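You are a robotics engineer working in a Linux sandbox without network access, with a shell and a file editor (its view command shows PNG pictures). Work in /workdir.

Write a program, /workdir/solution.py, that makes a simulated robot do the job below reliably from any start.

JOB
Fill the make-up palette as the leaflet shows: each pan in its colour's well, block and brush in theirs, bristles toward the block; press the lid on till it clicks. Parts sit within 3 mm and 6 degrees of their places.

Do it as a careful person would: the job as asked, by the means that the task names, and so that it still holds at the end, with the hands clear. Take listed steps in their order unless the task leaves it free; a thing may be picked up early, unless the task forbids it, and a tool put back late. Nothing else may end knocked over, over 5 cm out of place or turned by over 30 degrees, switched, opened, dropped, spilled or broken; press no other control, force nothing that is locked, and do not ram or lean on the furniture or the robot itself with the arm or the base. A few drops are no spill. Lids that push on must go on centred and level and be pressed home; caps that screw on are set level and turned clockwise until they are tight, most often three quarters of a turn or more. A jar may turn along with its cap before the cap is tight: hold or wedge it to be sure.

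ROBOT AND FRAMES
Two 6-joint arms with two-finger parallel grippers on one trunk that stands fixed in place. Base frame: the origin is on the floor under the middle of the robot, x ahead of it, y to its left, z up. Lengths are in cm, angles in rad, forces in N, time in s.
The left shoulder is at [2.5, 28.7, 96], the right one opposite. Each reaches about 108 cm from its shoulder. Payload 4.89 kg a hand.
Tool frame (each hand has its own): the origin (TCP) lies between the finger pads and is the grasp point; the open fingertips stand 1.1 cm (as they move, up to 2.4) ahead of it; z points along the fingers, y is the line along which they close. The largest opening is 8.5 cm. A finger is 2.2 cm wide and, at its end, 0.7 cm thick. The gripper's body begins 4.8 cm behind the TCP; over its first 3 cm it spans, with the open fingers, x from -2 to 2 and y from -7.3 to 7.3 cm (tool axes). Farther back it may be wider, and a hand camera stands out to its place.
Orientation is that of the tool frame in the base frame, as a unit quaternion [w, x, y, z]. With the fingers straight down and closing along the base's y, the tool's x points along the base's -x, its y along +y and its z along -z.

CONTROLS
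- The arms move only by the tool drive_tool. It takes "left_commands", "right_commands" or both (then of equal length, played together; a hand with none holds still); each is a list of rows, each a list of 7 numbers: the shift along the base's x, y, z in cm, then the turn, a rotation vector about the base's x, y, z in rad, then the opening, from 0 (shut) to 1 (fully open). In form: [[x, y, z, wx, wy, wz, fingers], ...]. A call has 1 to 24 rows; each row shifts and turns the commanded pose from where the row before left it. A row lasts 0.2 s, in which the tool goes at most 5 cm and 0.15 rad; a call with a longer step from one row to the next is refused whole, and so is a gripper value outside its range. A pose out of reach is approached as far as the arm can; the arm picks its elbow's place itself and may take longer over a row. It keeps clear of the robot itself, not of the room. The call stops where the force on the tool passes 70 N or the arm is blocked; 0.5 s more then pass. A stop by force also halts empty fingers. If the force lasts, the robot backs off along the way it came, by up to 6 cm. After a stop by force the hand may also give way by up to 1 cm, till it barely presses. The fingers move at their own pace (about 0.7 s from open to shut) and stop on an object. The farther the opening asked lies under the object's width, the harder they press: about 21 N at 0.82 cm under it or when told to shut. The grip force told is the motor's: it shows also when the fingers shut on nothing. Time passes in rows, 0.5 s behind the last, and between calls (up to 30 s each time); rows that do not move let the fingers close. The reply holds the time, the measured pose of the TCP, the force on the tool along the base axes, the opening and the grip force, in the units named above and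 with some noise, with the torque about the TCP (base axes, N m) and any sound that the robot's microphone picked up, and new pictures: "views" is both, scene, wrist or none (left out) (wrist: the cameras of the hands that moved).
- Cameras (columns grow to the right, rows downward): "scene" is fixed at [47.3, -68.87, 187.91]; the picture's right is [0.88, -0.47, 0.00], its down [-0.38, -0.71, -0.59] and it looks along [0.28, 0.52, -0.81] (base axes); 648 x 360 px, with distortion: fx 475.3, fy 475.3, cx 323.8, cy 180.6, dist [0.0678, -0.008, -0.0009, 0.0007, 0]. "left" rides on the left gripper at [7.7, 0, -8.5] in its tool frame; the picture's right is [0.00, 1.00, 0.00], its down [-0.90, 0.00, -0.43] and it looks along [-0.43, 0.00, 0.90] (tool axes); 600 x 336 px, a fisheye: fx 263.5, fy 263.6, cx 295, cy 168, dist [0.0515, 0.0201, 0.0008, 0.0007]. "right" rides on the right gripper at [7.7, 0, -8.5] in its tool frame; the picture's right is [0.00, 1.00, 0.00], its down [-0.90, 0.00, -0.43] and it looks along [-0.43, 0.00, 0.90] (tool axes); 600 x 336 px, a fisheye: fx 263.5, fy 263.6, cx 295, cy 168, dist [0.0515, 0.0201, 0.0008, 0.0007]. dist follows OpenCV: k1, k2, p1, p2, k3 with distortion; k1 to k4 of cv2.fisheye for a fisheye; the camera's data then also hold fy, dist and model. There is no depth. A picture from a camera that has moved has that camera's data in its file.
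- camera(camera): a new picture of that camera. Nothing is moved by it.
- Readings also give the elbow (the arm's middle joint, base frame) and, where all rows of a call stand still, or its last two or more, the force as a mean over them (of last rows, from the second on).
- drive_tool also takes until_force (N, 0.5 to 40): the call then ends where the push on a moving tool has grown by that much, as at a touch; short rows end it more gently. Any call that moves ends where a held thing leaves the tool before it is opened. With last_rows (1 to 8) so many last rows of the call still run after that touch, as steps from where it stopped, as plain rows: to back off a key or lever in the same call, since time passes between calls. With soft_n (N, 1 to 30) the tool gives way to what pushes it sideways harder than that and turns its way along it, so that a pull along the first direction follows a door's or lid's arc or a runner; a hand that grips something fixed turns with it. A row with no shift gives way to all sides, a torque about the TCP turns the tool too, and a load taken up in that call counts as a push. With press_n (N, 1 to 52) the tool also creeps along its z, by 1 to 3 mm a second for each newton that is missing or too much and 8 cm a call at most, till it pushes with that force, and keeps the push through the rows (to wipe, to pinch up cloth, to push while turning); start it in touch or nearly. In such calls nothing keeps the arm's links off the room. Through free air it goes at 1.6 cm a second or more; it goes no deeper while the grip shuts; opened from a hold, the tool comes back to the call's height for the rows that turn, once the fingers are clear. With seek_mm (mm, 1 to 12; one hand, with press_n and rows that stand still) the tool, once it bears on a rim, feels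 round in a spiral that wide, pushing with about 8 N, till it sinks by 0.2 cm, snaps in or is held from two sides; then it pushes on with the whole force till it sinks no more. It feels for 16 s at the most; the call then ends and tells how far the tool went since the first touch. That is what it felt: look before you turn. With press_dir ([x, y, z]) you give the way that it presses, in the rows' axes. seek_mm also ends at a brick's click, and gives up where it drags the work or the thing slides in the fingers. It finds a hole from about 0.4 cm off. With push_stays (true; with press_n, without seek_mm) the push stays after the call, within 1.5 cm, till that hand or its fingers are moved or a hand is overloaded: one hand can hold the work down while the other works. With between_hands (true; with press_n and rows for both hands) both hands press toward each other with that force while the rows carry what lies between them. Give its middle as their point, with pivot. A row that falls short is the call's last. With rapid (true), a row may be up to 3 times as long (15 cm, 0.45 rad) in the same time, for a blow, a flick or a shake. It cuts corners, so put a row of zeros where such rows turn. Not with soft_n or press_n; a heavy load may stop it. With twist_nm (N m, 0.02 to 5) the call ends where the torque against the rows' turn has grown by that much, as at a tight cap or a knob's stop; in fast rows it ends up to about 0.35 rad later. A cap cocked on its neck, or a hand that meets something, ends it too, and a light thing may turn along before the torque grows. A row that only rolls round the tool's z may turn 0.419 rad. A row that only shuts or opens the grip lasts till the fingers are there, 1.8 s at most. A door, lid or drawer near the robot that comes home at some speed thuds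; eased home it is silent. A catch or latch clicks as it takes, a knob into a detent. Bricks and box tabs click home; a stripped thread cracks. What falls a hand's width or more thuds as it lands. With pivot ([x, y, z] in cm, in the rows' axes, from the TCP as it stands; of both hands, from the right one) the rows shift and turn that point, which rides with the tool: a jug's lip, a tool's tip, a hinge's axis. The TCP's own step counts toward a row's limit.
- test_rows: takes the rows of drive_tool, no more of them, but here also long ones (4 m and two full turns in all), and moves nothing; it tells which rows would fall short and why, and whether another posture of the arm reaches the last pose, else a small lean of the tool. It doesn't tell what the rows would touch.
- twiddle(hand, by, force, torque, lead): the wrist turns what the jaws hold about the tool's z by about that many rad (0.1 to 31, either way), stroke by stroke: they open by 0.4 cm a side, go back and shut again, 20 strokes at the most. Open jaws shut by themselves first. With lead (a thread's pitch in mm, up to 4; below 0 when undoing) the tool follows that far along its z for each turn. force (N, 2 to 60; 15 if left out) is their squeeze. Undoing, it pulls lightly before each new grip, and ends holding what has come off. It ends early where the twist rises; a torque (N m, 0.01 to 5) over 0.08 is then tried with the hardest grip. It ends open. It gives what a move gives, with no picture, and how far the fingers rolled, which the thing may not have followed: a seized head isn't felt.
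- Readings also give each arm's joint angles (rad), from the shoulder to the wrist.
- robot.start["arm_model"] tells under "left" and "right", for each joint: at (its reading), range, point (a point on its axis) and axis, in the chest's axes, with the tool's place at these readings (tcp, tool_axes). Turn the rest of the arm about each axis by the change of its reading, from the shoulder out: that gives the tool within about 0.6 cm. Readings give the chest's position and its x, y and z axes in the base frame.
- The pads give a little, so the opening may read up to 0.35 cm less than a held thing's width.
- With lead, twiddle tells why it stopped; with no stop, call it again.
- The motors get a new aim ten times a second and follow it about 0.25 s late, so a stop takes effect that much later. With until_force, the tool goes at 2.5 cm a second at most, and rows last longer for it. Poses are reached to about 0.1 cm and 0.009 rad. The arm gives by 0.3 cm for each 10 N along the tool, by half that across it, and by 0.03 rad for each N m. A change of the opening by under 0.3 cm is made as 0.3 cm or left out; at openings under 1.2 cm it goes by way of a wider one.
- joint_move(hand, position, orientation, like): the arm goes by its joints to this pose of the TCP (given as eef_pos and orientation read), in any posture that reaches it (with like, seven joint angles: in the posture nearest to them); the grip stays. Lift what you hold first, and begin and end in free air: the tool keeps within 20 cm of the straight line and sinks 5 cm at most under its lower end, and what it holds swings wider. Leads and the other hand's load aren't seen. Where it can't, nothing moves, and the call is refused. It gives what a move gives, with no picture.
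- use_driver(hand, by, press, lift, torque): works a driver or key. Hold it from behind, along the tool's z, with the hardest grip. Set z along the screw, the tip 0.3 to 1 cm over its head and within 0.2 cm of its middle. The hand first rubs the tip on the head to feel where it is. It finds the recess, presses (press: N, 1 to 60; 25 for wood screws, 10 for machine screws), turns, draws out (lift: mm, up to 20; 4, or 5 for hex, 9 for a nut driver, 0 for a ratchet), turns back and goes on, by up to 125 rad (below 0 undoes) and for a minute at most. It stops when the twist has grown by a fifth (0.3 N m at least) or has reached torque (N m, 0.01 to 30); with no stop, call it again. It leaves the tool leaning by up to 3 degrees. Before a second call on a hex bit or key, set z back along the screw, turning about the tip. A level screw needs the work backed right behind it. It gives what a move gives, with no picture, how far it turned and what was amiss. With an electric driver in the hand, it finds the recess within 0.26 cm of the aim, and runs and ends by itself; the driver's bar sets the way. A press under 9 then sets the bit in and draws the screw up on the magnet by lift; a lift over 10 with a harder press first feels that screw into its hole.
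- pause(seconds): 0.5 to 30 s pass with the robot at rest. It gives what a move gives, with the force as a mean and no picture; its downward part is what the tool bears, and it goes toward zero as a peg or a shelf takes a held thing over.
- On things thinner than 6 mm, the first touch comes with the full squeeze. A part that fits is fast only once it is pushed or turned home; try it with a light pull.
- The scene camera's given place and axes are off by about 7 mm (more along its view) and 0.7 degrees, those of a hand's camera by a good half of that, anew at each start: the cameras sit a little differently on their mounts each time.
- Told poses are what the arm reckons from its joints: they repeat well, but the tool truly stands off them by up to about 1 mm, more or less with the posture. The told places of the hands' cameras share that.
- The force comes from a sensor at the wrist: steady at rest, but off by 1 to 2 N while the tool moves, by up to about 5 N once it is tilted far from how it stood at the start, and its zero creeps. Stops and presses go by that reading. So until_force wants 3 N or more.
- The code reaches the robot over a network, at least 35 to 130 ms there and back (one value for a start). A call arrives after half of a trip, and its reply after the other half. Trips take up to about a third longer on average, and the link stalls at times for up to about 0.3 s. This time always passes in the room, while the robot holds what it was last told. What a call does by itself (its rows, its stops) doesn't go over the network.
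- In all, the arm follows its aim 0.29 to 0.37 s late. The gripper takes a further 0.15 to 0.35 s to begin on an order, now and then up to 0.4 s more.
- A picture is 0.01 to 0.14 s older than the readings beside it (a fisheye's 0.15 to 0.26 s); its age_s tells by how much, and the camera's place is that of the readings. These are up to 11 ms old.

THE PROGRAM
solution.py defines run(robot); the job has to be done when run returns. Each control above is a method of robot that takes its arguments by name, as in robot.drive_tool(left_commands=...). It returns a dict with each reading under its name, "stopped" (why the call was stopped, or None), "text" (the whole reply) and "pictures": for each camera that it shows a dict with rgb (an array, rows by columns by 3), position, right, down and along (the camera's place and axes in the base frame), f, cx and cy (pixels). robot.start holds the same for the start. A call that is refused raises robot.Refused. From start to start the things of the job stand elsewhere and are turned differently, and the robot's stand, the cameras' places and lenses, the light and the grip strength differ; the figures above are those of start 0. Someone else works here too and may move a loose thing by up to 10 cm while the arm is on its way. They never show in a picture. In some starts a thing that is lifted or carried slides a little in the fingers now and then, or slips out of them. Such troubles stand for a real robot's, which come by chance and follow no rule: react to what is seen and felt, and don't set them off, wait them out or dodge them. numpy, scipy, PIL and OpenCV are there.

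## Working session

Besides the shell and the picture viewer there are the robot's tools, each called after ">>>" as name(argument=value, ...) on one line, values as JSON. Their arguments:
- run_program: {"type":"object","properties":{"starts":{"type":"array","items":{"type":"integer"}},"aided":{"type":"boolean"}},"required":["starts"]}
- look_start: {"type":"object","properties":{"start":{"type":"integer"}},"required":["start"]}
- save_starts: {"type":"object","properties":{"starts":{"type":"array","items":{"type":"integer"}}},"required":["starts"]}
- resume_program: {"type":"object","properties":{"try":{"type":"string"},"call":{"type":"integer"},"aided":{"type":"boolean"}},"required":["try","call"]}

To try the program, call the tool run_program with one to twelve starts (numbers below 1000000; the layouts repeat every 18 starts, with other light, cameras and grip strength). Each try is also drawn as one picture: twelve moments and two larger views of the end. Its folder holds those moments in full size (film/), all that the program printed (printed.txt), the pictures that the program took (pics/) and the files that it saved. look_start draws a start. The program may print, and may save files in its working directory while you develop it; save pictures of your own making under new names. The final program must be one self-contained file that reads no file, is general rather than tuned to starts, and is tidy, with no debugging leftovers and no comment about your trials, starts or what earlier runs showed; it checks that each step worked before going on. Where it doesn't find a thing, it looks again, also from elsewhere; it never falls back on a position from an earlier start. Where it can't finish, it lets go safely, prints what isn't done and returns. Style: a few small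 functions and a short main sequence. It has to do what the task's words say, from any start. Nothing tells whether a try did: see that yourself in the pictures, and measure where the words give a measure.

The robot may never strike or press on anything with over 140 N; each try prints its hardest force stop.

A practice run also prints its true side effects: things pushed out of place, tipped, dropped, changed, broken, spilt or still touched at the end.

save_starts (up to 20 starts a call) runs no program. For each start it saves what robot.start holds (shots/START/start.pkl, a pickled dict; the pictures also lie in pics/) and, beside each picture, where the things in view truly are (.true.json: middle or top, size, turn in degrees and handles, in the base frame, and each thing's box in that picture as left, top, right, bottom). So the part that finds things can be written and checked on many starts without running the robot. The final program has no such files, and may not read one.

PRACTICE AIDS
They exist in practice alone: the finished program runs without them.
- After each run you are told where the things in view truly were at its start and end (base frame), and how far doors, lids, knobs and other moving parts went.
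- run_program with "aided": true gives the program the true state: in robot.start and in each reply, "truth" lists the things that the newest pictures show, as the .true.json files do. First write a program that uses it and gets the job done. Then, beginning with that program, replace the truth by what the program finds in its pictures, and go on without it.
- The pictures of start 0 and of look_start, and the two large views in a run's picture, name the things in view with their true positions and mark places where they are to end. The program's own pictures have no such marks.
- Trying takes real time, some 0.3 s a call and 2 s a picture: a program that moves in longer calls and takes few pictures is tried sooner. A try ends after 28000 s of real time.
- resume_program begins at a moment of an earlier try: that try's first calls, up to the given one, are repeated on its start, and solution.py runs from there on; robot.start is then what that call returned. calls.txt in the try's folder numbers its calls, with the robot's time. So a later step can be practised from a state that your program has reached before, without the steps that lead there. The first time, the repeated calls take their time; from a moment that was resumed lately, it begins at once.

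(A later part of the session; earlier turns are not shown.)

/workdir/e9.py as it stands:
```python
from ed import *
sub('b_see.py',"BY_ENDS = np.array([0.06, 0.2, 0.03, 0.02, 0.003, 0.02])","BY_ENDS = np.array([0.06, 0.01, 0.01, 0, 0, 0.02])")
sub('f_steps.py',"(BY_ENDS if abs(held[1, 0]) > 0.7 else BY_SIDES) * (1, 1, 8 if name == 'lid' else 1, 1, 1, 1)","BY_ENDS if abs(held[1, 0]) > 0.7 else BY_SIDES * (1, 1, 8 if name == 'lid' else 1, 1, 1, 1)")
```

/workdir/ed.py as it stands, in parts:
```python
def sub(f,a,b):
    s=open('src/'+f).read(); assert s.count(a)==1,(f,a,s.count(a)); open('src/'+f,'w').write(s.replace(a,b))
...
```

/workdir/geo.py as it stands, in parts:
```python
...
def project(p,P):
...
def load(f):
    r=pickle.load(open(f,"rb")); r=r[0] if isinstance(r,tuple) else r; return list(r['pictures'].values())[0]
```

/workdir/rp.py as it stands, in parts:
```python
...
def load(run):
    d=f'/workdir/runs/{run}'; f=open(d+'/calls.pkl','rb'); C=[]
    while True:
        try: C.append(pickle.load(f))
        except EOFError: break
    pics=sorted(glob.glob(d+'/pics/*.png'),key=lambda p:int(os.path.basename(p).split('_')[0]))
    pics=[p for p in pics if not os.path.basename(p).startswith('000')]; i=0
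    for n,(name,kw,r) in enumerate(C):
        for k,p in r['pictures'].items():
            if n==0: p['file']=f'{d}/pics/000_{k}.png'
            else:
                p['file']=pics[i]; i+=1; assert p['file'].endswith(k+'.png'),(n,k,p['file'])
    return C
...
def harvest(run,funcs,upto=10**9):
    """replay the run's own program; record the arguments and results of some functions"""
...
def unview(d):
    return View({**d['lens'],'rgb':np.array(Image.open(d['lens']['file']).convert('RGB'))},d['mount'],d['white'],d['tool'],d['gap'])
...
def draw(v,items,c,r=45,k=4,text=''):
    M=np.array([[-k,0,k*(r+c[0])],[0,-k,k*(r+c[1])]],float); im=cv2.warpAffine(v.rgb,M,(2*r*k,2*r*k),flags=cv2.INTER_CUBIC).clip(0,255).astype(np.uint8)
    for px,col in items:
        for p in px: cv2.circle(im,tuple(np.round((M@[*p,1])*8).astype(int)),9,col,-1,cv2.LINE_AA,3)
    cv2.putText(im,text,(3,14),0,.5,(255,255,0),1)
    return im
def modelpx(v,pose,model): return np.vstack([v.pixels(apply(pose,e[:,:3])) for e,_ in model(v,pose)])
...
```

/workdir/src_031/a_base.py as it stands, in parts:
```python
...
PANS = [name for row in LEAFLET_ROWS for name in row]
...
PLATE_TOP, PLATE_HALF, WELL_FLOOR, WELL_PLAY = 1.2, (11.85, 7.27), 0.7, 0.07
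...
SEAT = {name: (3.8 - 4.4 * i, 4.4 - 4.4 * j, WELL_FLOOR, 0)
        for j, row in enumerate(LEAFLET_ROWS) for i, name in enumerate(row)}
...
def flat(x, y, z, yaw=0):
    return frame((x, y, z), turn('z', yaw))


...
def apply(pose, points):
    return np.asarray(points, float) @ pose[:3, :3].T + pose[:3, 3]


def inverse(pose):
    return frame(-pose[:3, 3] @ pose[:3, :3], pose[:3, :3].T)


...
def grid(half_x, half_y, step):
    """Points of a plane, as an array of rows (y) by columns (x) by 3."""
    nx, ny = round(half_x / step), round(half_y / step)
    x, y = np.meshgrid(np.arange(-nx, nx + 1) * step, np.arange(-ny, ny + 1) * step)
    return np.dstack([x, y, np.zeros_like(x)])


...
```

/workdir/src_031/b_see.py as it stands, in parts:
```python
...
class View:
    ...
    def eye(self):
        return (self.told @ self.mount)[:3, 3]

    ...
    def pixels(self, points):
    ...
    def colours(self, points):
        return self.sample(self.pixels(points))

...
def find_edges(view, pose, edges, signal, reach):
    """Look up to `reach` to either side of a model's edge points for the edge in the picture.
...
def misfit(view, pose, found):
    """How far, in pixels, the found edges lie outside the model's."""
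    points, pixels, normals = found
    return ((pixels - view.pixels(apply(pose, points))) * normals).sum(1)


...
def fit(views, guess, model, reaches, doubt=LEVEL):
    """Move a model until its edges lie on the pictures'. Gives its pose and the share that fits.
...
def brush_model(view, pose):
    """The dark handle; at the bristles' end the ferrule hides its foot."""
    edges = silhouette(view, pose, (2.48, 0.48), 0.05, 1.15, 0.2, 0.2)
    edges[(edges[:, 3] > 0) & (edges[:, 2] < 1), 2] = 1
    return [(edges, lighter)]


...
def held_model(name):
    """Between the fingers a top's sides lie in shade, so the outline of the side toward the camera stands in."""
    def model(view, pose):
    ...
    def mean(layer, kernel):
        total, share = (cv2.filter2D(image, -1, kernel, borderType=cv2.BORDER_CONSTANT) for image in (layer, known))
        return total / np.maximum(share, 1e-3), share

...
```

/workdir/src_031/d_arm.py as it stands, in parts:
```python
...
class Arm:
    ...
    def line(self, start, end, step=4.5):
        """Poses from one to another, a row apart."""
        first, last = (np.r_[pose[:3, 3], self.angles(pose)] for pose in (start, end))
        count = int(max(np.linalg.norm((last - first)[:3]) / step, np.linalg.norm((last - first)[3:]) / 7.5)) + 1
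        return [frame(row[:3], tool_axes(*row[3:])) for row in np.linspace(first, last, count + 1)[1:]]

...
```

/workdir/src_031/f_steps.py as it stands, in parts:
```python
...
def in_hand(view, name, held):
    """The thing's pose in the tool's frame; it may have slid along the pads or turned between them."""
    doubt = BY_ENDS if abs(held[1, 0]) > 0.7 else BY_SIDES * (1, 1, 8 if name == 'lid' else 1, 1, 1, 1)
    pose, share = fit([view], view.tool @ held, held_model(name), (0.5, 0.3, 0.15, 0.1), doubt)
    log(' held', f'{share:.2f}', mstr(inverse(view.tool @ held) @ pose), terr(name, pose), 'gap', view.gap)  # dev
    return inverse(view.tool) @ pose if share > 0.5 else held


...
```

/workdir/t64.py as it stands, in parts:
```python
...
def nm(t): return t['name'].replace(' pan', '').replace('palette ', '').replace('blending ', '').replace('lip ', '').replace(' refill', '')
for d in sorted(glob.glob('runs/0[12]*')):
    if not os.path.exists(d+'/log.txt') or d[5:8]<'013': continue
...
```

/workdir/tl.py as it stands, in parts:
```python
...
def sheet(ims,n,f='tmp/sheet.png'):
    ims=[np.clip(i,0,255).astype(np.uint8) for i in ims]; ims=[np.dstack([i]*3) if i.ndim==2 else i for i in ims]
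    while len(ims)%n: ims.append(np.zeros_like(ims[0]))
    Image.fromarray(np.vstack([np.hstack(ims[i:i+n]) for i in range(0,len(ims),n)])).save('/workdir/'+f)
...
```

```bash
cd /workdir; grep -n "3\.4\|3\.5\b" src_013/a_base.py src_014/a_base.py geo.py lib*.py m*.py e*.py 2>/dev/null | head -20; ls -la --time-style=full-iso tmp | head -60; cat tl.py
```

```text
src_013/a_base.py:29:SEAT.update(block=(8.6, 3.8, WELL_FLOOR, 0), brush=(8.6, -3.43, PLATE_TOP, 90), lid=(0, 0, 0.8, 0))
src_014/a_base.py:30:SEAT.update(block=(8.6, 3.8, WELL_FLOOR, 0), brush=(8.6, -3.43, PLATE_TOP, 90), lid=(0, 0, 0.8, 0))
m2.py:5:cv2.imwrite('tmp/a.png',np.vstack([cv2.resize(L(n)[60:260,150:450],None,fx=3.5,fy=3.5,interpolation=cv2.INTER_CUBIC) for n in ('leaf4','leaf5')])[:,:,::-1])
total 30420
drwxr-xr-x  2 agent agent    4096 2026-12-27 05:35:55.473530845 +0000 .
drwxr-xr-x 18 agent agent    4096 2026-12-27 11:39:36.630328391 +0000 ..
-rw-r--r--  1 agent agent  895976 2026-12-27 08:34:52.690040914 +0000 a.png
-rw-r--r--  1 agent agent     659 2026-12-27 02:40:06.813145300 +0000 a.txt
-rw-r--r--  1 agent agent  803148 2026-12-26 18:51:04.336116715 +0000 b.png
-rw-r--r--  1 agent agent    1493 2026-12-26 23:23:54.748715041 +0000 b.txt
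-rw-r--r--  1 agent agent 1863959 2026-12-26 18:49:43.964113778 +0000 c.png
-rw-r--r--  1 agent agent  776285 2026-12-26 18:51:04.032116704 +0000 d.png
-rw-r--r--  1 agent agent   65066 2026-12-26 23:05:09.549995498 +0000 keep_solution.py
-rw-r--r--  1 agent agent   36091 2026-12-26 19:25:09.900191479 +0000 rows.pkl
-rw-r--r--  1 agent agent  858801 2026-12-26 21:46:09.856327056 +0000 s16.png
-rw-r--r--  1 agent agent 1014733 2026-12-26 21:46:11.579095783 +0000 s18.png
-rw-r--r--  1 agent agent 2097071 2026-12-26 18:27:35.152065211 +0000 scenes0.png
-rw-r--r--  1 agent agent 2120802 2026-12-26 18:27:35.216065213 +0000 scenes1.png
-rw-r--r--  1 agent agent 2157557 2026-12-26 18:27:35.337097057 +0000 scenes2.png
-rw-r--r--  1 agent agent 1257128 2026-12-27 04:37:51.285403501 +0000 sheet.png
-rw-r--r--  1 agent agent     476 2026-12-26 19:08:21.796154633 +0000 sheet.py
-rw-r--r--  1 agent agent 3336767 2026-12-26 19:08:23.720154704 +0000 sheet0.png
-rw-r--r--  1 agent agent 3713569 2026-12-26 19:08:25.424154766 +0000 sheet2.png
-rw-r--r--  1 agent agent     509 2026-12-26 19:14:57.588169099 +0000 sheet2.py
-rw-r--r--  1 agent agent 3769836 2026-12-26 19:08:27.168154830 +0000 sheet4.png
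-rw-r--r--  1 agent agent 3655729 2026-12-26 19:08:29.128154901 +0000 sheet6.png
-rw-r--r--  1 agent agent  150012 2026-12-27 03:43:22.073284014 +0000 t54.pkl
-rw-r--r--  1 agent agent    1565 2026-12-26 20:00:33.148269082 +0000 t9a.txt
-rw-r--r--  1 agent agent    1543 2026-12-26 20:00:30.948269001 +0000 t9b.txt
-rw-r--r--  1 agent agent    4267 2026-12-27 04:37:39.973416850 +0000 tumbled.pkl
-rw-r--r--  1 agent agent 2509068 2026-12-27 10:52:43.910225588 +0000 x.png
import sys,pickle,glob,numpy as np,cv2
from PIL import Image
G={}
def build():
    return '\n\n'.join(open(f).read() for f in sorted(glob.glob('/workdir/src/[a-z]_*.py'))+['/workdir/src/dev.py'])
exec(compile(build(),'built.py','exec'),globals())
open('/workdir/built.py','w').write(build())
def toolpose(r,side):
    w,x,y,z=r[side+'_orientation']; return frame(r[side+'_eef_pos'],Rotation.from_quat([x,y,z,w]).as_matrix())
def mk(r,side=None,mount=np.eye(4),white=200):
    side=side or list(r['pictures'])[0]
    if side=='scene': return View(r['pictures'][side])
    return View(r['pictures'][side],mount,white,toolpose(r,side),r[side+'_finger_gap'])
def data(s): return pickle.load(open(f'/workdir/data/v{s}.pkl','rb'))
def truth(V):
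    T={}
    for r in V.values():
        for t in r['truth']: T[t['name'].replace(' pan','').replace('palette ','').replace('blending ','').replace('lip ','').replace(' refill','')]=t
    return T
def sheet(ims,n,f='tmp/sheet.png'):
    ims=[np.clip(i,0,255).astype(np.uint8) for i in ims]; ims=[np.dstack([i]*3) if i.ndim==2 else i for i in ims]
    while len(ims)%n: ims.append(np.zeros_like(ims[0]))
    Image.fromarray(np.vstack([np.hstack(ims[i:i+n]) for i in range(0,len(ims),n)])).save('/workdir/'+f)
np.set_printoptions(suppress=True,linewidth=200)

def mkc(r,c):
    side=list(r['pictures'])[0]; return mk(r,side,c[side],c['w'+side])
def tpose(T,n):
    t=T[n]; p=flat(*t['centre'][:2],t['foot_top_z'][0],t['yaw'])
    return p@flat(0,-1.1,0,90) if n=='brush' else p
```

```bash
cd /workdir; cat m2.py m3.py; ls data | head -50; cat > t75.py <<'E'
from rp import *
H=harvest('032_start20',['in_hand','calibrate','let_go'])
ims=[]
for r in H:
    if r['f']=='calibrate':
        mount,case,_=r['res'] if isinstance(r['res'],(list,tuple)) else (None,None,None)
        for d in r['args'][0][-3:]:
            v=unview({**d,'mount':mount})
            pts=apply(case,grid(3.5,7.8,0.02)+(8.6,0,PLATE_TOP))
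            im=(v.colours(pts)*v.white).clip(0,255).astype(np.uint8)[::-1].copy()
            for y in (-3.42-2.5,-3.42,-3.42+2.5,-3.42+4.7):
                r_=int((7.8-y)/0.02); cv2.line(im,(0,r_),(25,r_),(255,0,0),1)
            ims.append(im)
sheet(ims[:4],4,'tmp/x.png')
E
python3 t75.py
```

```text
from geo import *
from cal0 import corrected
D='runs/006_start7/'
L=lambda n: cv2.rotate(load(f'{D}{n}.pkl')['rgb'],cv2.ROTATE_180)
cv2.imwrite('tmp/a.png',np.vstack([cv2.resize(L(n)[60:260,150:450],None,fx=3.5,fy=3.5,interpolation=cv2.INTER_CUBIC) for n in ('leaf4','leaf5')])[:,:,::-1])
from m1 import *
ims=[]
for n,z in [('lid1',74.0),('lid2',74.0)]:
    p=corrected(load(D+n+'.pkl'),dL)
    ims.append(grid(ortho(p,(69.9,18.8),-92,z,28,18,1/40),1/40))
cv2.imwrite('tmp/a.png',np.vstack(ims)[:,:,::-1])
ims=[]
for n in ['lid0','lid1','lid2','lid3','lid4','lid5']:
    p=corrected(load(D+n+'.pkl'),dL)
    ims.append(grid(ortho(p,(69.9,18.8),-92,77.8,8,4,1/80),1/80))
cv2.imwrite('tmp/b.png',np.vstack([np.hstack(ims[i*2:i*2+2]) for i in range(3)])[:,:,::-1])
brush.pkl
cal.pkl
col.pkl
h012_start0.pkl
h012_start1.pkl
h012_start3.pkl
h012_start7.pkl
plain.pkl
s014_start18.pkl
s014_start20.pkl
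s014_start24.pkl
v0.pkl
v1.pkl
v10.pkl
v11.pkl
v12.pkl
v13.pkl
v14.pkl
v15.pkl
v16.pkl
v17.pkl
v2.pkl
v3.pkl
v4.pkl
v5.pkl
v6.pkl
v7.pkl
v8.pkl
v9.pkl
views.pkl
world.pkl
Not in place: black, brown, beige, white, pink, red, orange, yellow, purple, blue, teal, green, block, lid
```

View /workdir/tmp/x.png

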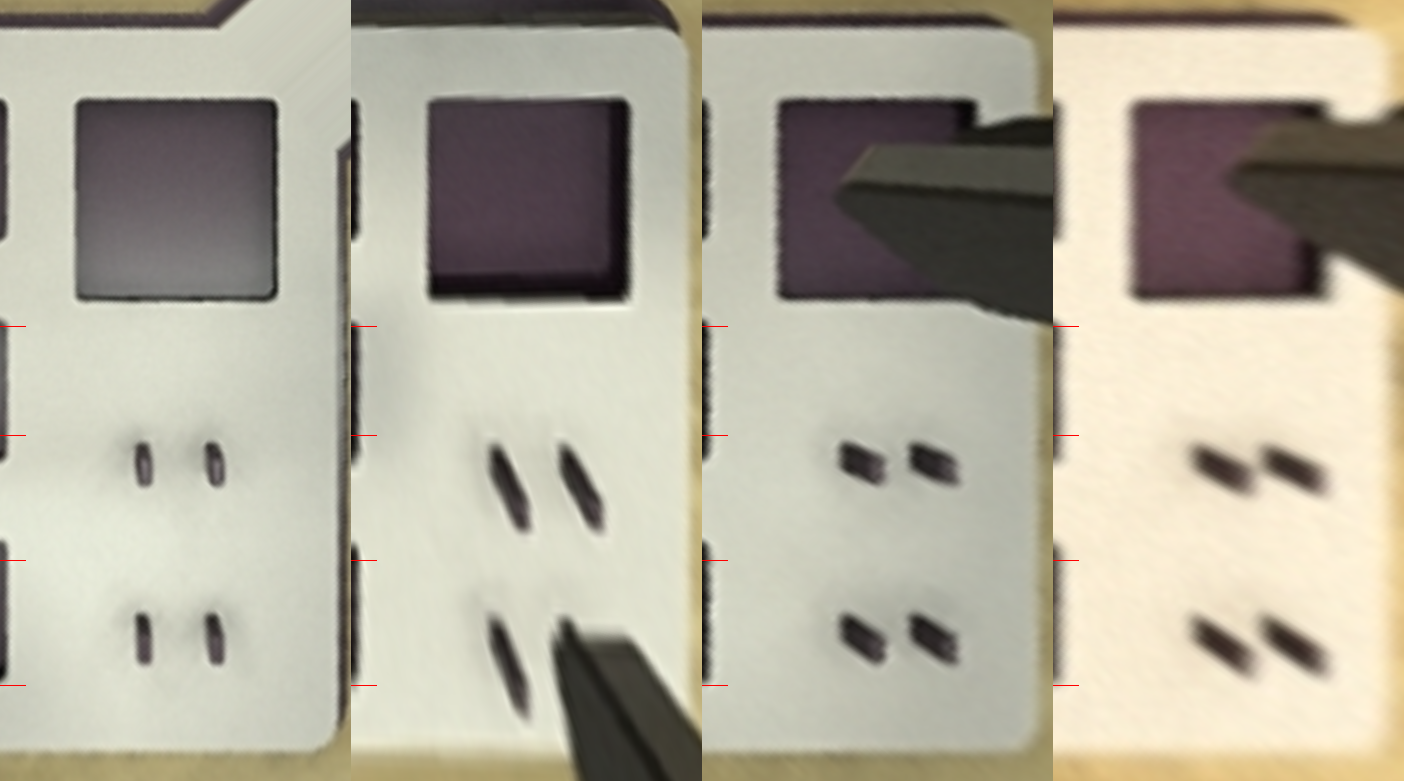

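```bash
cd /workdir; ls runs/006_start7 runs/007_start7 | head -80; python3 m2.py; cat geo.py | head -60
```

```text
runs/006_start7:
brush0.pkl
brush1.pkl
brush2.pkl
calls.txt
film
film.png
leaf0.pkl
leaf1.pkl
leaf2.pkl
leaf3.pkl
leaf4.pkl
leaf5.pkl
lid0.pkl
lid1.pkl
lid2.pkl
lid3.pkl
lid4.pkl
lid5.pkl
peg0.pkl
peg1.pkl
peg2.pkl
peg3.pkl
pics
printed.txt
solution.py

runs/007_start7:
block0.pkl
block1.pkl
block2.pkl
block3.pkl
block4.pkl
block5.pkl
calls.txt
film
film.png
lid0.pkl
lid1.pkl
lid2.pkl
lid3.pkl
lid4.pkl
lid5.pkl
pics
printed.txt
solution.py
import numpy as np, cv2, pickle
def project(p,P):
    A=np.array([p['right'],p['down'],p['along']]); q=(np.asarray(P,float)-p['position'])@A.T
    x,y,z=q[...,0],q[...,1],q[...,2]; k=p['dist']
    if p['model']=='fisheye':
        r=np.hypot(x,y)+1e-9; t=np.arctan2(r,z); t2=t*t
        s=t*(1+t2*(k[0]+t2*(k[1]+t2*(k[2]+t2*k[3]))))/r; u,v=x*s,y*s
    else:
        x,y=x/z,y/z; r2=x*x+y*y; s=1+r2*(k[0]+r2*(k[1]+r2*k[4]))
        u=x*s+2*k[2]*x*y+k[3]*(r2+2*x*x); v=y*s+k[2]*(r2+2*y*y)+2*k[3]*x*y
    return np.stack([p['f']*u+p['cx'],p['fy']*v+p['cy']],-1)
def ortho(p,c,yaw,z,w,h,res):
    a=np.radians(yaw); ex=np.array([np.cos(a),np.sin(a)]); ey=np.array([-ex[1],ex[0]])
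    u=(np.arange(int(w/res))+.5)*res-w/2; v=h/2-(np.arange(int(h/res))+.5)*res
    U,V=np.meshgrid(u,v); P=np.dstack([c[0]+U*ex[0]+V*ey[0],c[1]+U*ex[1]+V*ey[1],np.full_like(U,z)])
    m=project(p,P).astype(np.float32)
    return cv2.remap(p['rgb'],m[...,0],m[...,1],cv2.INTER_CUBIC)
def load(f):
    r=pickle.load(open(f,"rb")); r=r[0] if isinstance(r,tuple) else r; return list(r['pictures'].values())[0]
```

View /workdir/tmp/a.png

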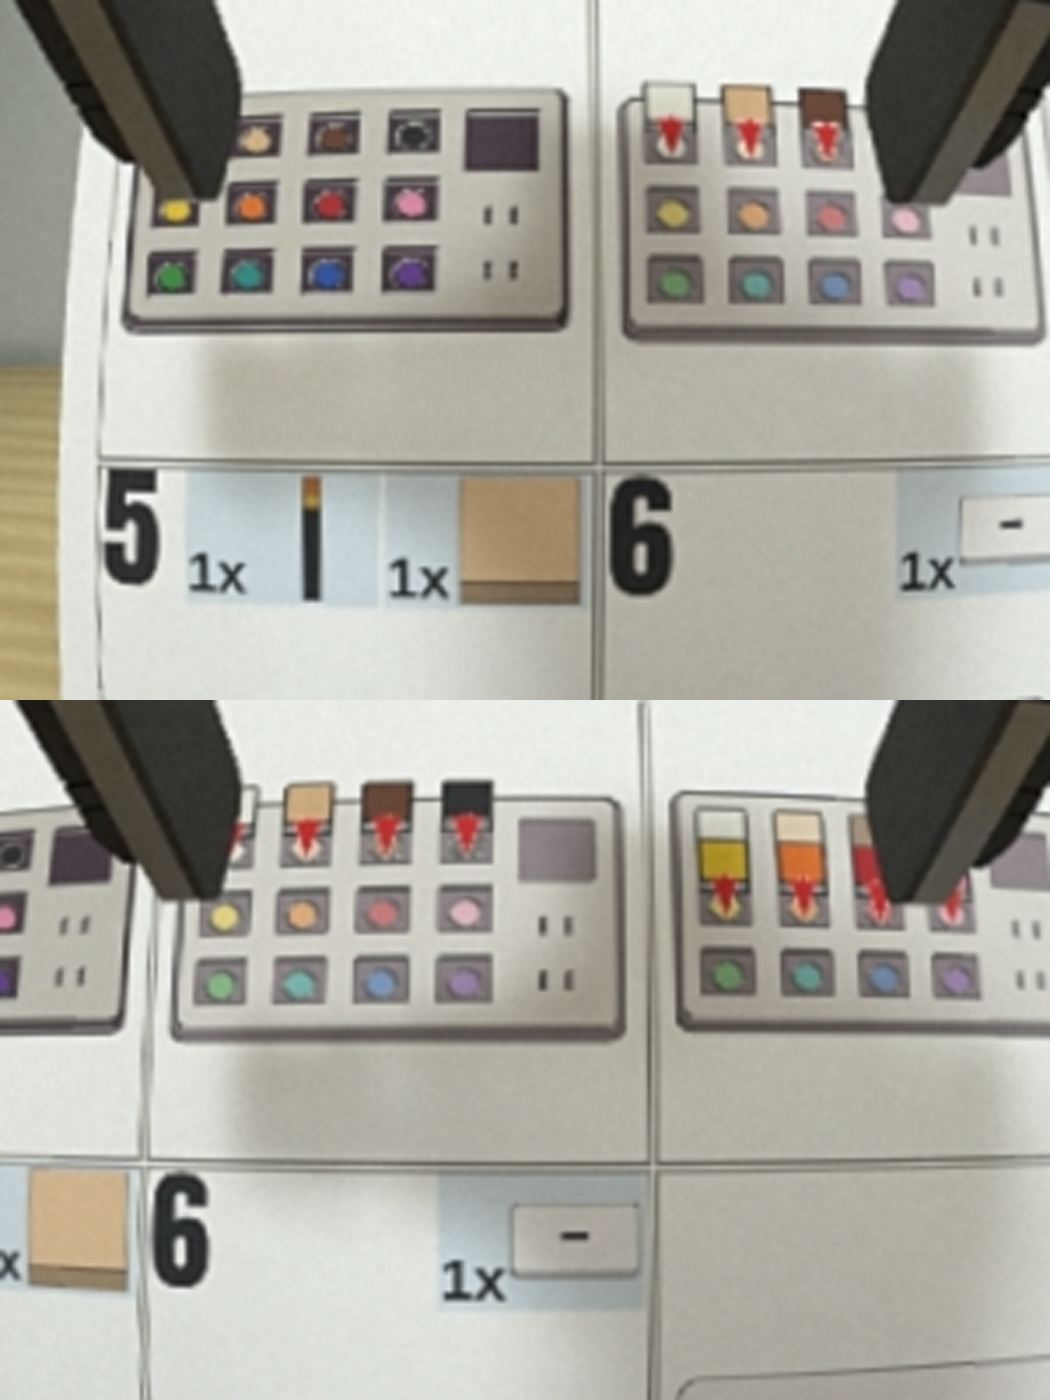

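```bash
cd /workdir; cat > t76.py <<'E'
from geo import *
D='runs/006_start7/'
L=lambda n: cv2.rotate(load(f'{D}{n}.pkl')['rgb'],cv2.ROTATE_180)
cv2.imwrite('tmp/a.png',np.vstack([np.hstack([L(a),L(b)]) for a,b in (('leaf0','leaf1'),('leaf2','leaf3'))])[:,:,::-1])
E
python3 t76.py; cat m1.py
```

```text
from geo import *
from cal0 import corrected
dL=np.r_[0.093,-0.252,0.278,np.radians([0.25,-0.3,0.63])]
D='runs/006_start7/'
def grid(o,res):
    o=o.copy(); h,w=o.shape[:2]; k=int(round(1/res))
    for i in range(-30,31):
        for y in range(0,h,8): cv2.circle(o,(w//2+i*k,y),0,(255,0,0) if i%5 else (0,0,255))
        for x in range(0,w,8): cv2.circle(o,(x,h//2+i*k),0,(255,0,0) if i%5 else (0,0,255))
    return o
ims=[]
for n,z in [('peg0',75.13),('peg1',75.13),('peg2',75.13),('peg1',75.93)]:
    p=corrected(load(D+n+'.pkl'),dL); a=np.radians(-89.41)
    c=np.array([88.36,14.69])+8.6*np.array([np.cos(a),np.sin(a)])
    ims.append(grid(ortho(p,c,-89.41,z,6,16,1/60),1/60))
cv2.imwrite('tmp/a.png',np.hstack(ims)[:,:,::-1])
# leaflet panel: undistort toward it, then homography from the pans
p=load(D+'leaf1.pkl'); A=np.array([p['right'],p['down'],p['along']])
u=np.linspace(.02,.62,1200); v=np.linspace(-.2,.25,900); U,V=np.meshgrid(-u+.58-.04,-v+.05)
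m=project(p,p['position']+np.dstack([U,V,np.ones_like(U)])@A).astype(np.float32)
cv2.imwrite('tmp/b.png',cv2.remap(p['rgb'],m[...,0],m[...,1],cv2.INTER_CUBIC)[:,:,::-1])
ims=[]
for n in ['brush0','brush1','brush2']:
    ims.append(grid(ortho(load(D+n+'.pkl'),(90.6,-7.9),-94,75.6,10,4,1/100),1/100))
cv2.imwrite('tmp/d.png',np.vstack(ims)[:,:,::-1])
```

View /workdir/tmp/a.png

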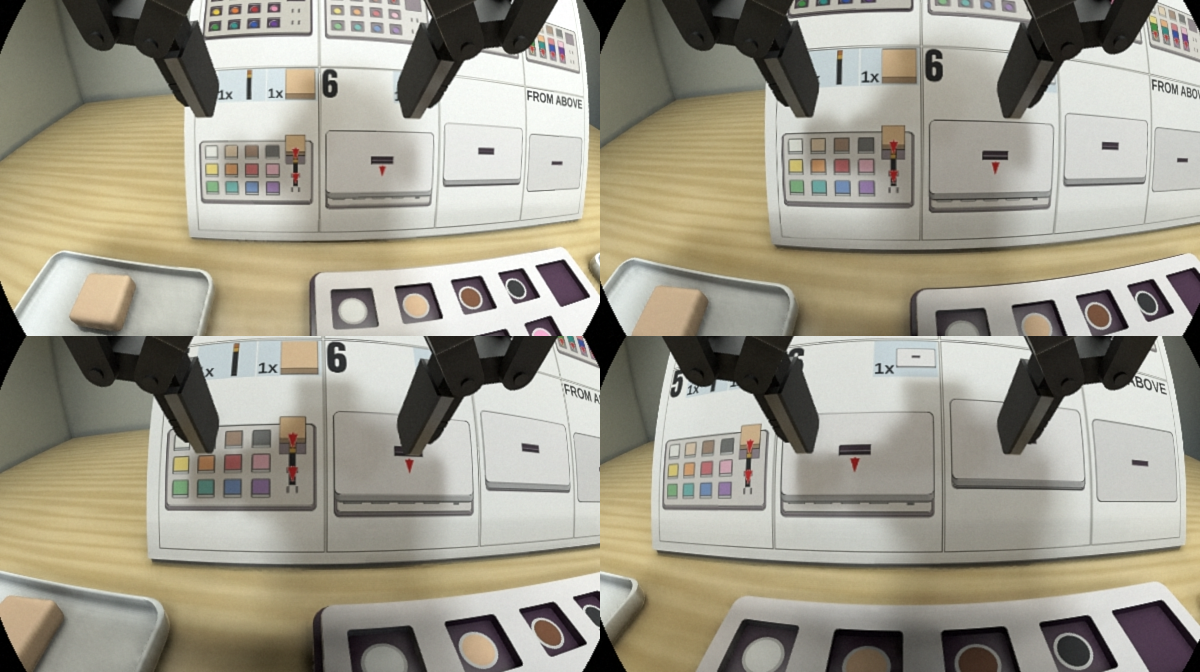

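```bash
cd /workdir; cat > t76.py <<'E'
from geo import *
D='runs/006_start7/'
out=[]
for n,(u0,u1,v0,v1) in (('leaf1',(.0,.52,-.2,.2)),('leaf2',(-.08,.56,-.22,.26))):
    p=load(D+n+'.pkl'); A=np.array([p['right'],p['down'],p['along']])
    U,V=np.meshgrid(np.linspace(u1,u0,1200),np.linspace(v1,v0,900))
    m=project(p,p['position']+np.dstack([U,V,np.ones_like(U)])@A).astype(np.float32)
    out.append(cv2.remap(p['rgb'],m[...,0],m[...,1],cv2.INTER_LANCZOS4))
cv2.imwrite('tmp/a.png',np.vstack(out)[:,:,::-1])
E
python3 t76.py
```

```text
(no output)
```

View /workdir/tmp/a.png

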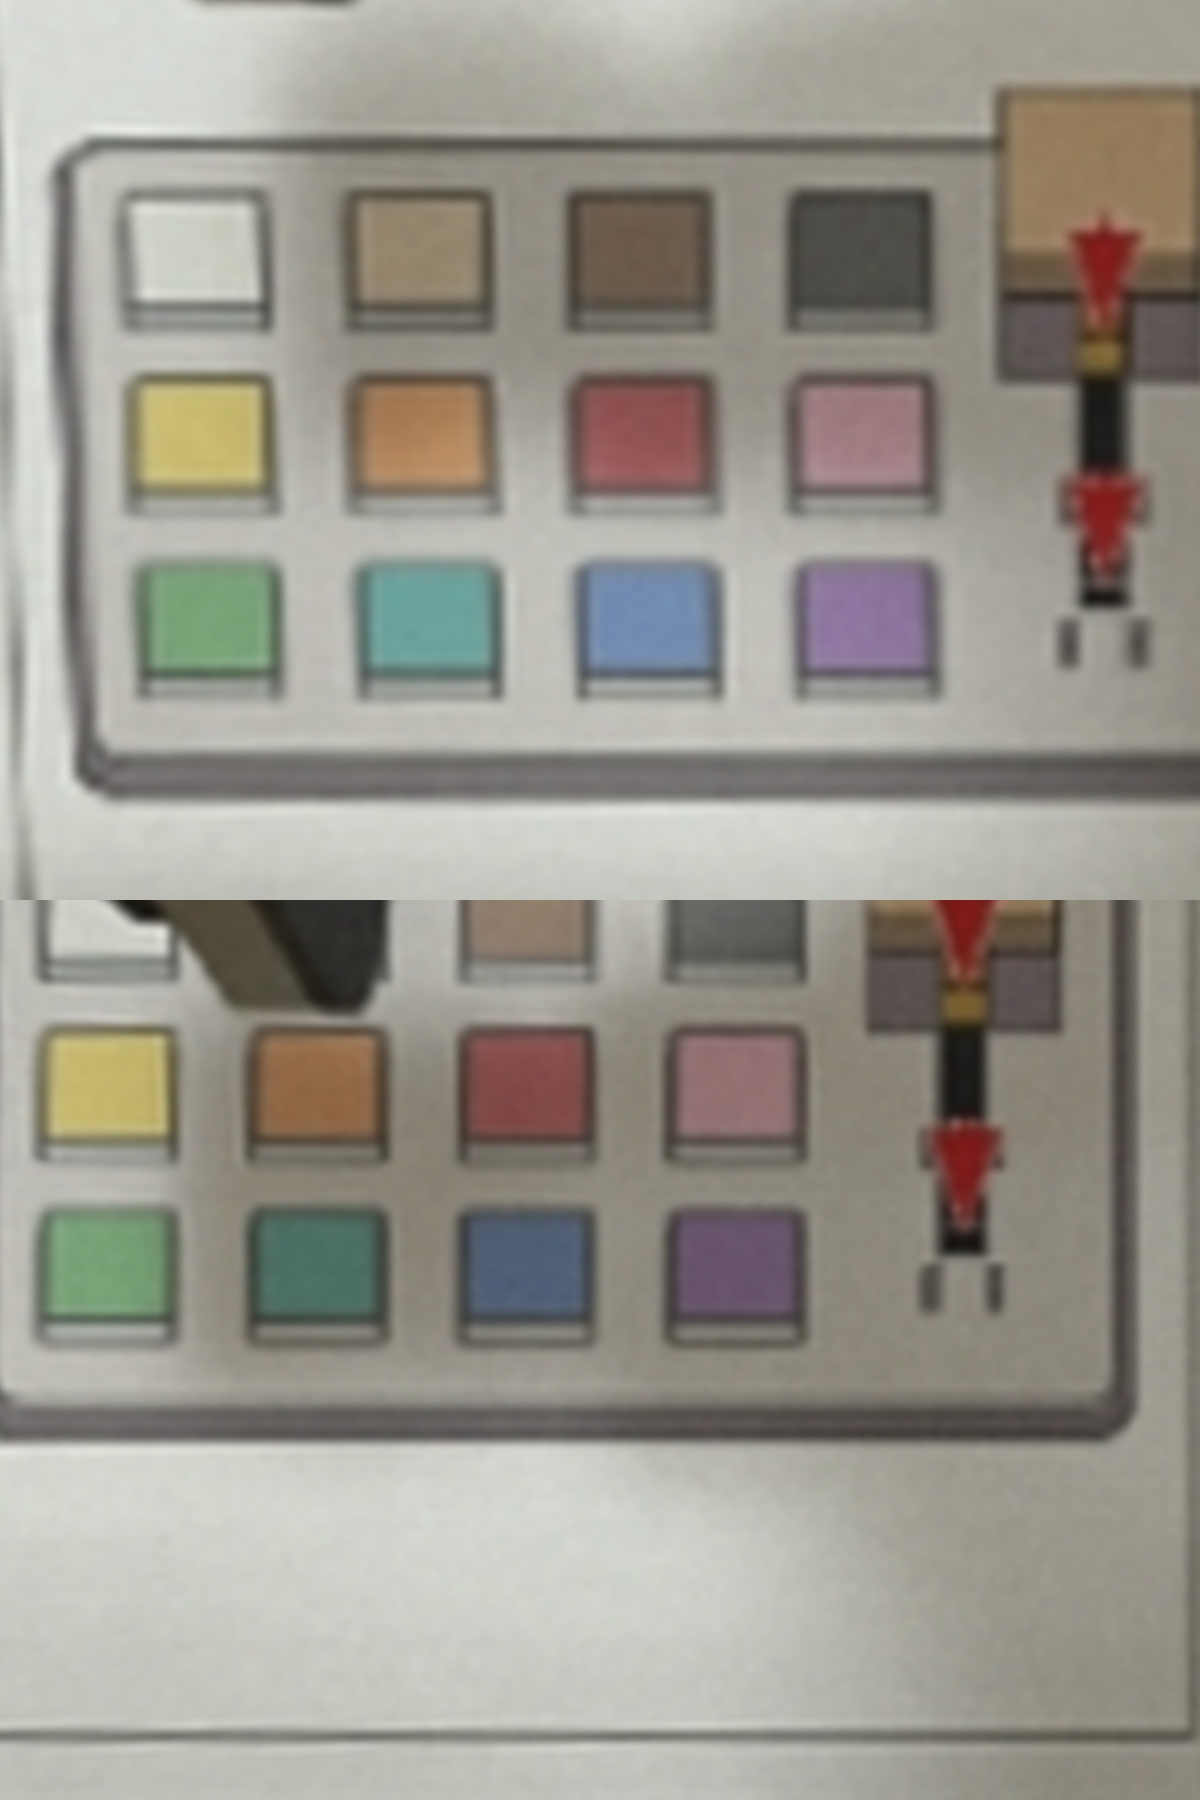

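```bash
cd /workdir; cat > t77.py <<'E'
from rp import *
import sys
ims=[]
def ends(v,pose,model):
    out={}
    for e,s in model(v,pose):
        for key,sel in (('front',e[:,3]>0),('rear',e[:,3]<0)):
            if sel.any():
                f=find_edges(v,pose,e[sel],s,0.35)
                if len(f[0]):
                    m=misfit(v,pose,f); sc=misfit(v,pose,f)-misfit(v,pose@flat(0.1,0,0),f)
                    out[key]=np.round(np.median(m/sc*0.1),2)
    return out
for run in ['032_start2','032_start20','032_start56','032_start110']:
    H=harvest(run,['in_hand','let_go','touch_down'])
    r=[r for r in H if r['f']=='in_hand'][-1]; v=unview(r['args'][0]); pose=v.tool@r['res']
    print(run,'held',ends(v,pose,held_model('brush')), apply(inverse(pose),v.eye()).round(1))
    ims.append(draw(v,[(modelpx(v,pose,held_model('brush')),(255,0,0))],v.pixels(apply(pose,(1,0,1))),r=50,k=4))
    v=unview([r for r in H if r['f']=='let_go'][-1]['res']); tr=[r for r in H if r['f']=='let_go'][-1]
    seat=[r for r in H if r['f']=='touch_down'][-1]['args'][0]['target']
    pose,_=fit([v],seat,brush_model,(0.4,0.2,0.1))
    print(run,'sits',ends(v,pose,brush_model), apply(inverse(pose),v.eye()).round(1))
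    ims.append(draw(v,[(modelpx(v,pose,brush_model),(255,0,0))],v.pixels(apply(pose,(1,0,1))),r=50,k=4))
sheet(ims,4,'tmp/x.png')
E
python3 t77.py | grep -v "^Not"
```

```text
032_start2 held {'front': np.float64(-0.05), 'rear': np.float64(0.1)} [11.  -0.4  8. ]
032_start2 sits {'front': np.float64(-0.02), 'rear': np.float64(-0.05)} [11.1 -0.4 11.2]
032_start20 held {'front': np.float64(-0.02), 'rear': np.float64(0.05)} [10.9  0.2  8.5]
032_start20 sits {'front': np.float64(-0.01), 'rear': np.float64(-0.08)} [11.   0.1 11.8]
032_start56 held {'front': np.float64(-0.05), 'rear': np.float64(0.07)} [10.5  0.1  7.7]
032_start56 sits {'front': np.float64(-0.01), 'rear': np.float64(-0.04)} [10.5  0.1 11.1]
032_start110 held {'front': np.float64(-0.06), 'rear': np.float64(0.09)} [10.7  0.2  8.5]
032_start110 sits {'front': np.float64(-0.01), 'rear': np.float64(-0.03)} [10.8  0.2 11.8]
```

View /workdir/tmp/x.png

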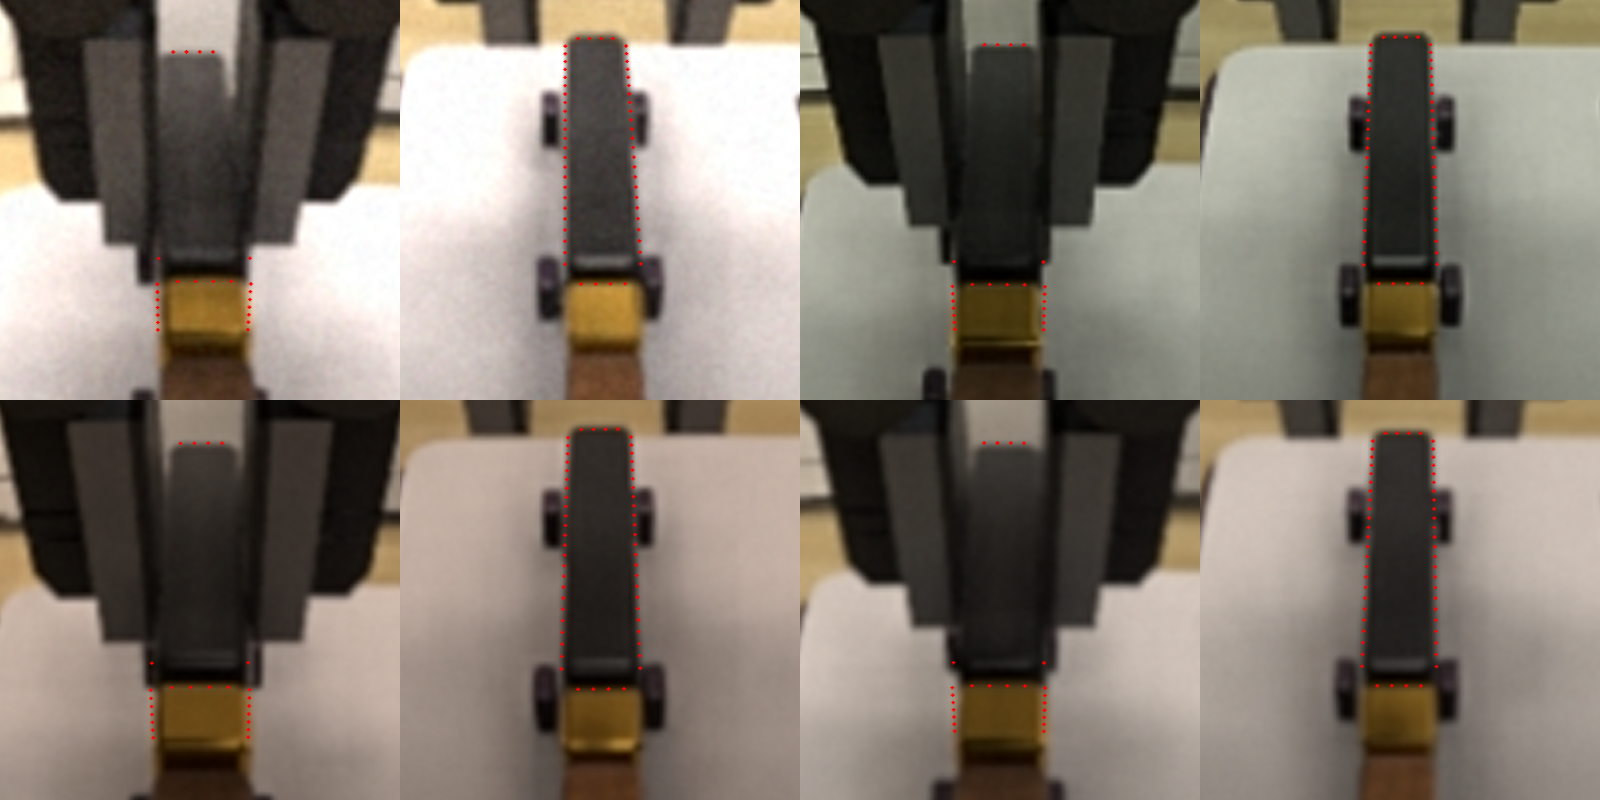

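```bash
cd /workdir; cat > t78.py <<'E'
from rp import *
rows=[]
for d in sorted(glob.glob('runs/0[12]*')):
    if not os.path.exists(d+'/calls.pkl'): continue
    f=open(d+'/calls.pkl','rb'); T={}
    while True:
        try: n,kw,r=pickle.load(f)
        except EOFError: break
        for t in r.get('truth') or []: T[t['name'].replace(' pan','').replace('palette ','').replace('blending ','').replace('lip ','')]=t
    if 'case' not in T or 'brush' not in T: continue
    c=T['case']; case=flat(*c['centre'][:2],74,c['yaw'])
    ok=[n for n in PANS+['block'] if n in T and np.linalg.norm(apply(case,SEAT[n][:3])[:2]-T[n]['centre'][:2])<0.4]
    if len(ok)<10: continue
    x=least_squares(lambda x: np.concatenate([apply(flat(x[0],x[1],74,x[2]),SEAT[n][:3])[:2]-T[n]['centre'][:2] for n in ok]),[*c['centre'][:2],c['yaw']]).x
    b=apply(inverse(flat(x[0],x[1],74,x[2])),T['brush']['centre'])[:2]-(8.6,-2.3)
    if np.abs(b).max()<1:
        s=int(d.split('start')[1]); rows.append((s%18,d[5:],b.round(2),(x-[*c['centre'][:2],c['yaw']]).round(2)))
for r in sorted(rows,key=lambda r:r[:2]): 
    if r[0]==2 or abs(r[2][1])>0.15: print(*r)
e=np.array([r[2][1] for r in rows if r[0]!=2]); print(len(e),e.mean(),e.std(),e.min(),e.max())
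E
python3 t78.py
```

```text
0 014_start18 [-0.04  0.22] [ 0.04 -0.06 -0.41]
2 017_start38 [ 0.   -0.23] [0.03 0.04 0.05]
2 019_start74 [ 0.02 -0.11] [0.05 0.02 0.06]
2 023_start92 [-0.07 -0.16] [ 0.01 -0.02 -0.23]
6 017_start42 [0.07 0.17] [-0.02 -0.05 -0.02]
16 016_start34 [-0.04  0.16] [ 0.02 -0.04  0.45]
58 0.020689655172413796 0.0733170269767445 -0.13 0.22
```

```bash
cd /workdir; python3 - <<'E'
from ed import *
sub('b_see.py',"(edges[:, 2] < 1), 2] = 1\n","(edges[:, 2] < 1), 2] = 0.85\n")
E
cat > t79.py <<'E'
from rp import *
for run in ['032_start2','032_start20','032_start56','032_start110','031_start128','019_start74','023_start92']:
    H=harvest(run,['in_hand','let_go','touch_down'])
    r=[r for r in H if r['f']=='in_hand' and r['args'][1]=='brush'][-1]; v=unview(r['args'][0])
    new=in_hand(v,'brush',r['args'][2]); print(run,'held shift',(inverse(r['res'])@new)[:3,3].round(2))
E
python3 t79.py 2>&1| grep -v "^Not\|^The\|^Once"; python3 mk.py
```

```text
Still running in the background as job /tmp/bash_jobs.1000/5da97d2c96fc (pid 12145).
```

```bash
cat /tmp/bash_jobs.1000/5da97d2c96fc/stdout
```

```text
  0    0s  held 1.00 [-0.14 -0.01  0.  ] [-0.  -0.7 -0. ]  gap 0.99
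032_start2 held shift [-0.1  0.   0. ]
  0    0s  held 0.92 [ 0.1   0.06 -0.  ] [-0.  -0.1  0. ]  gap 1.0
032_start20 held shift [-0.09 -0.   -0.  ]
  0    0s  held 0.88 [-0.13 -0.04  0.  ] [ 0.   0.1 -0. ]  gap 0.99
032_start56 held shift [-0.1 -0.  -0. ]
  0    0s  held 0.96 [-0.    0.09 -0.  ] [-0.  -0.3  0. ]  gap 0.99
032_start110 held shift [-0.09  0.01 -0.  ]
  0    0s  held 0.92 [ 0.03  0.07 -0.  ] [-0.   0.3  0. ]  gap 0.99
031_start128 held shift [-0.09  0.   -0.  ]
  0    0s  held 1.00 [-0.07  0.09 -0.  ] [-0.  -0.4  0. ]  gap 0.99
019_start74 held shift [-0.09  0.   -0.  ]
  0    0s  held 0.83 [-0.1  -0.07  0.  ] [-0.  -0.2 -0. ]  gap 0.99
023_start92 held shift [-0.1  0.  -0. ]
1685 lines
```

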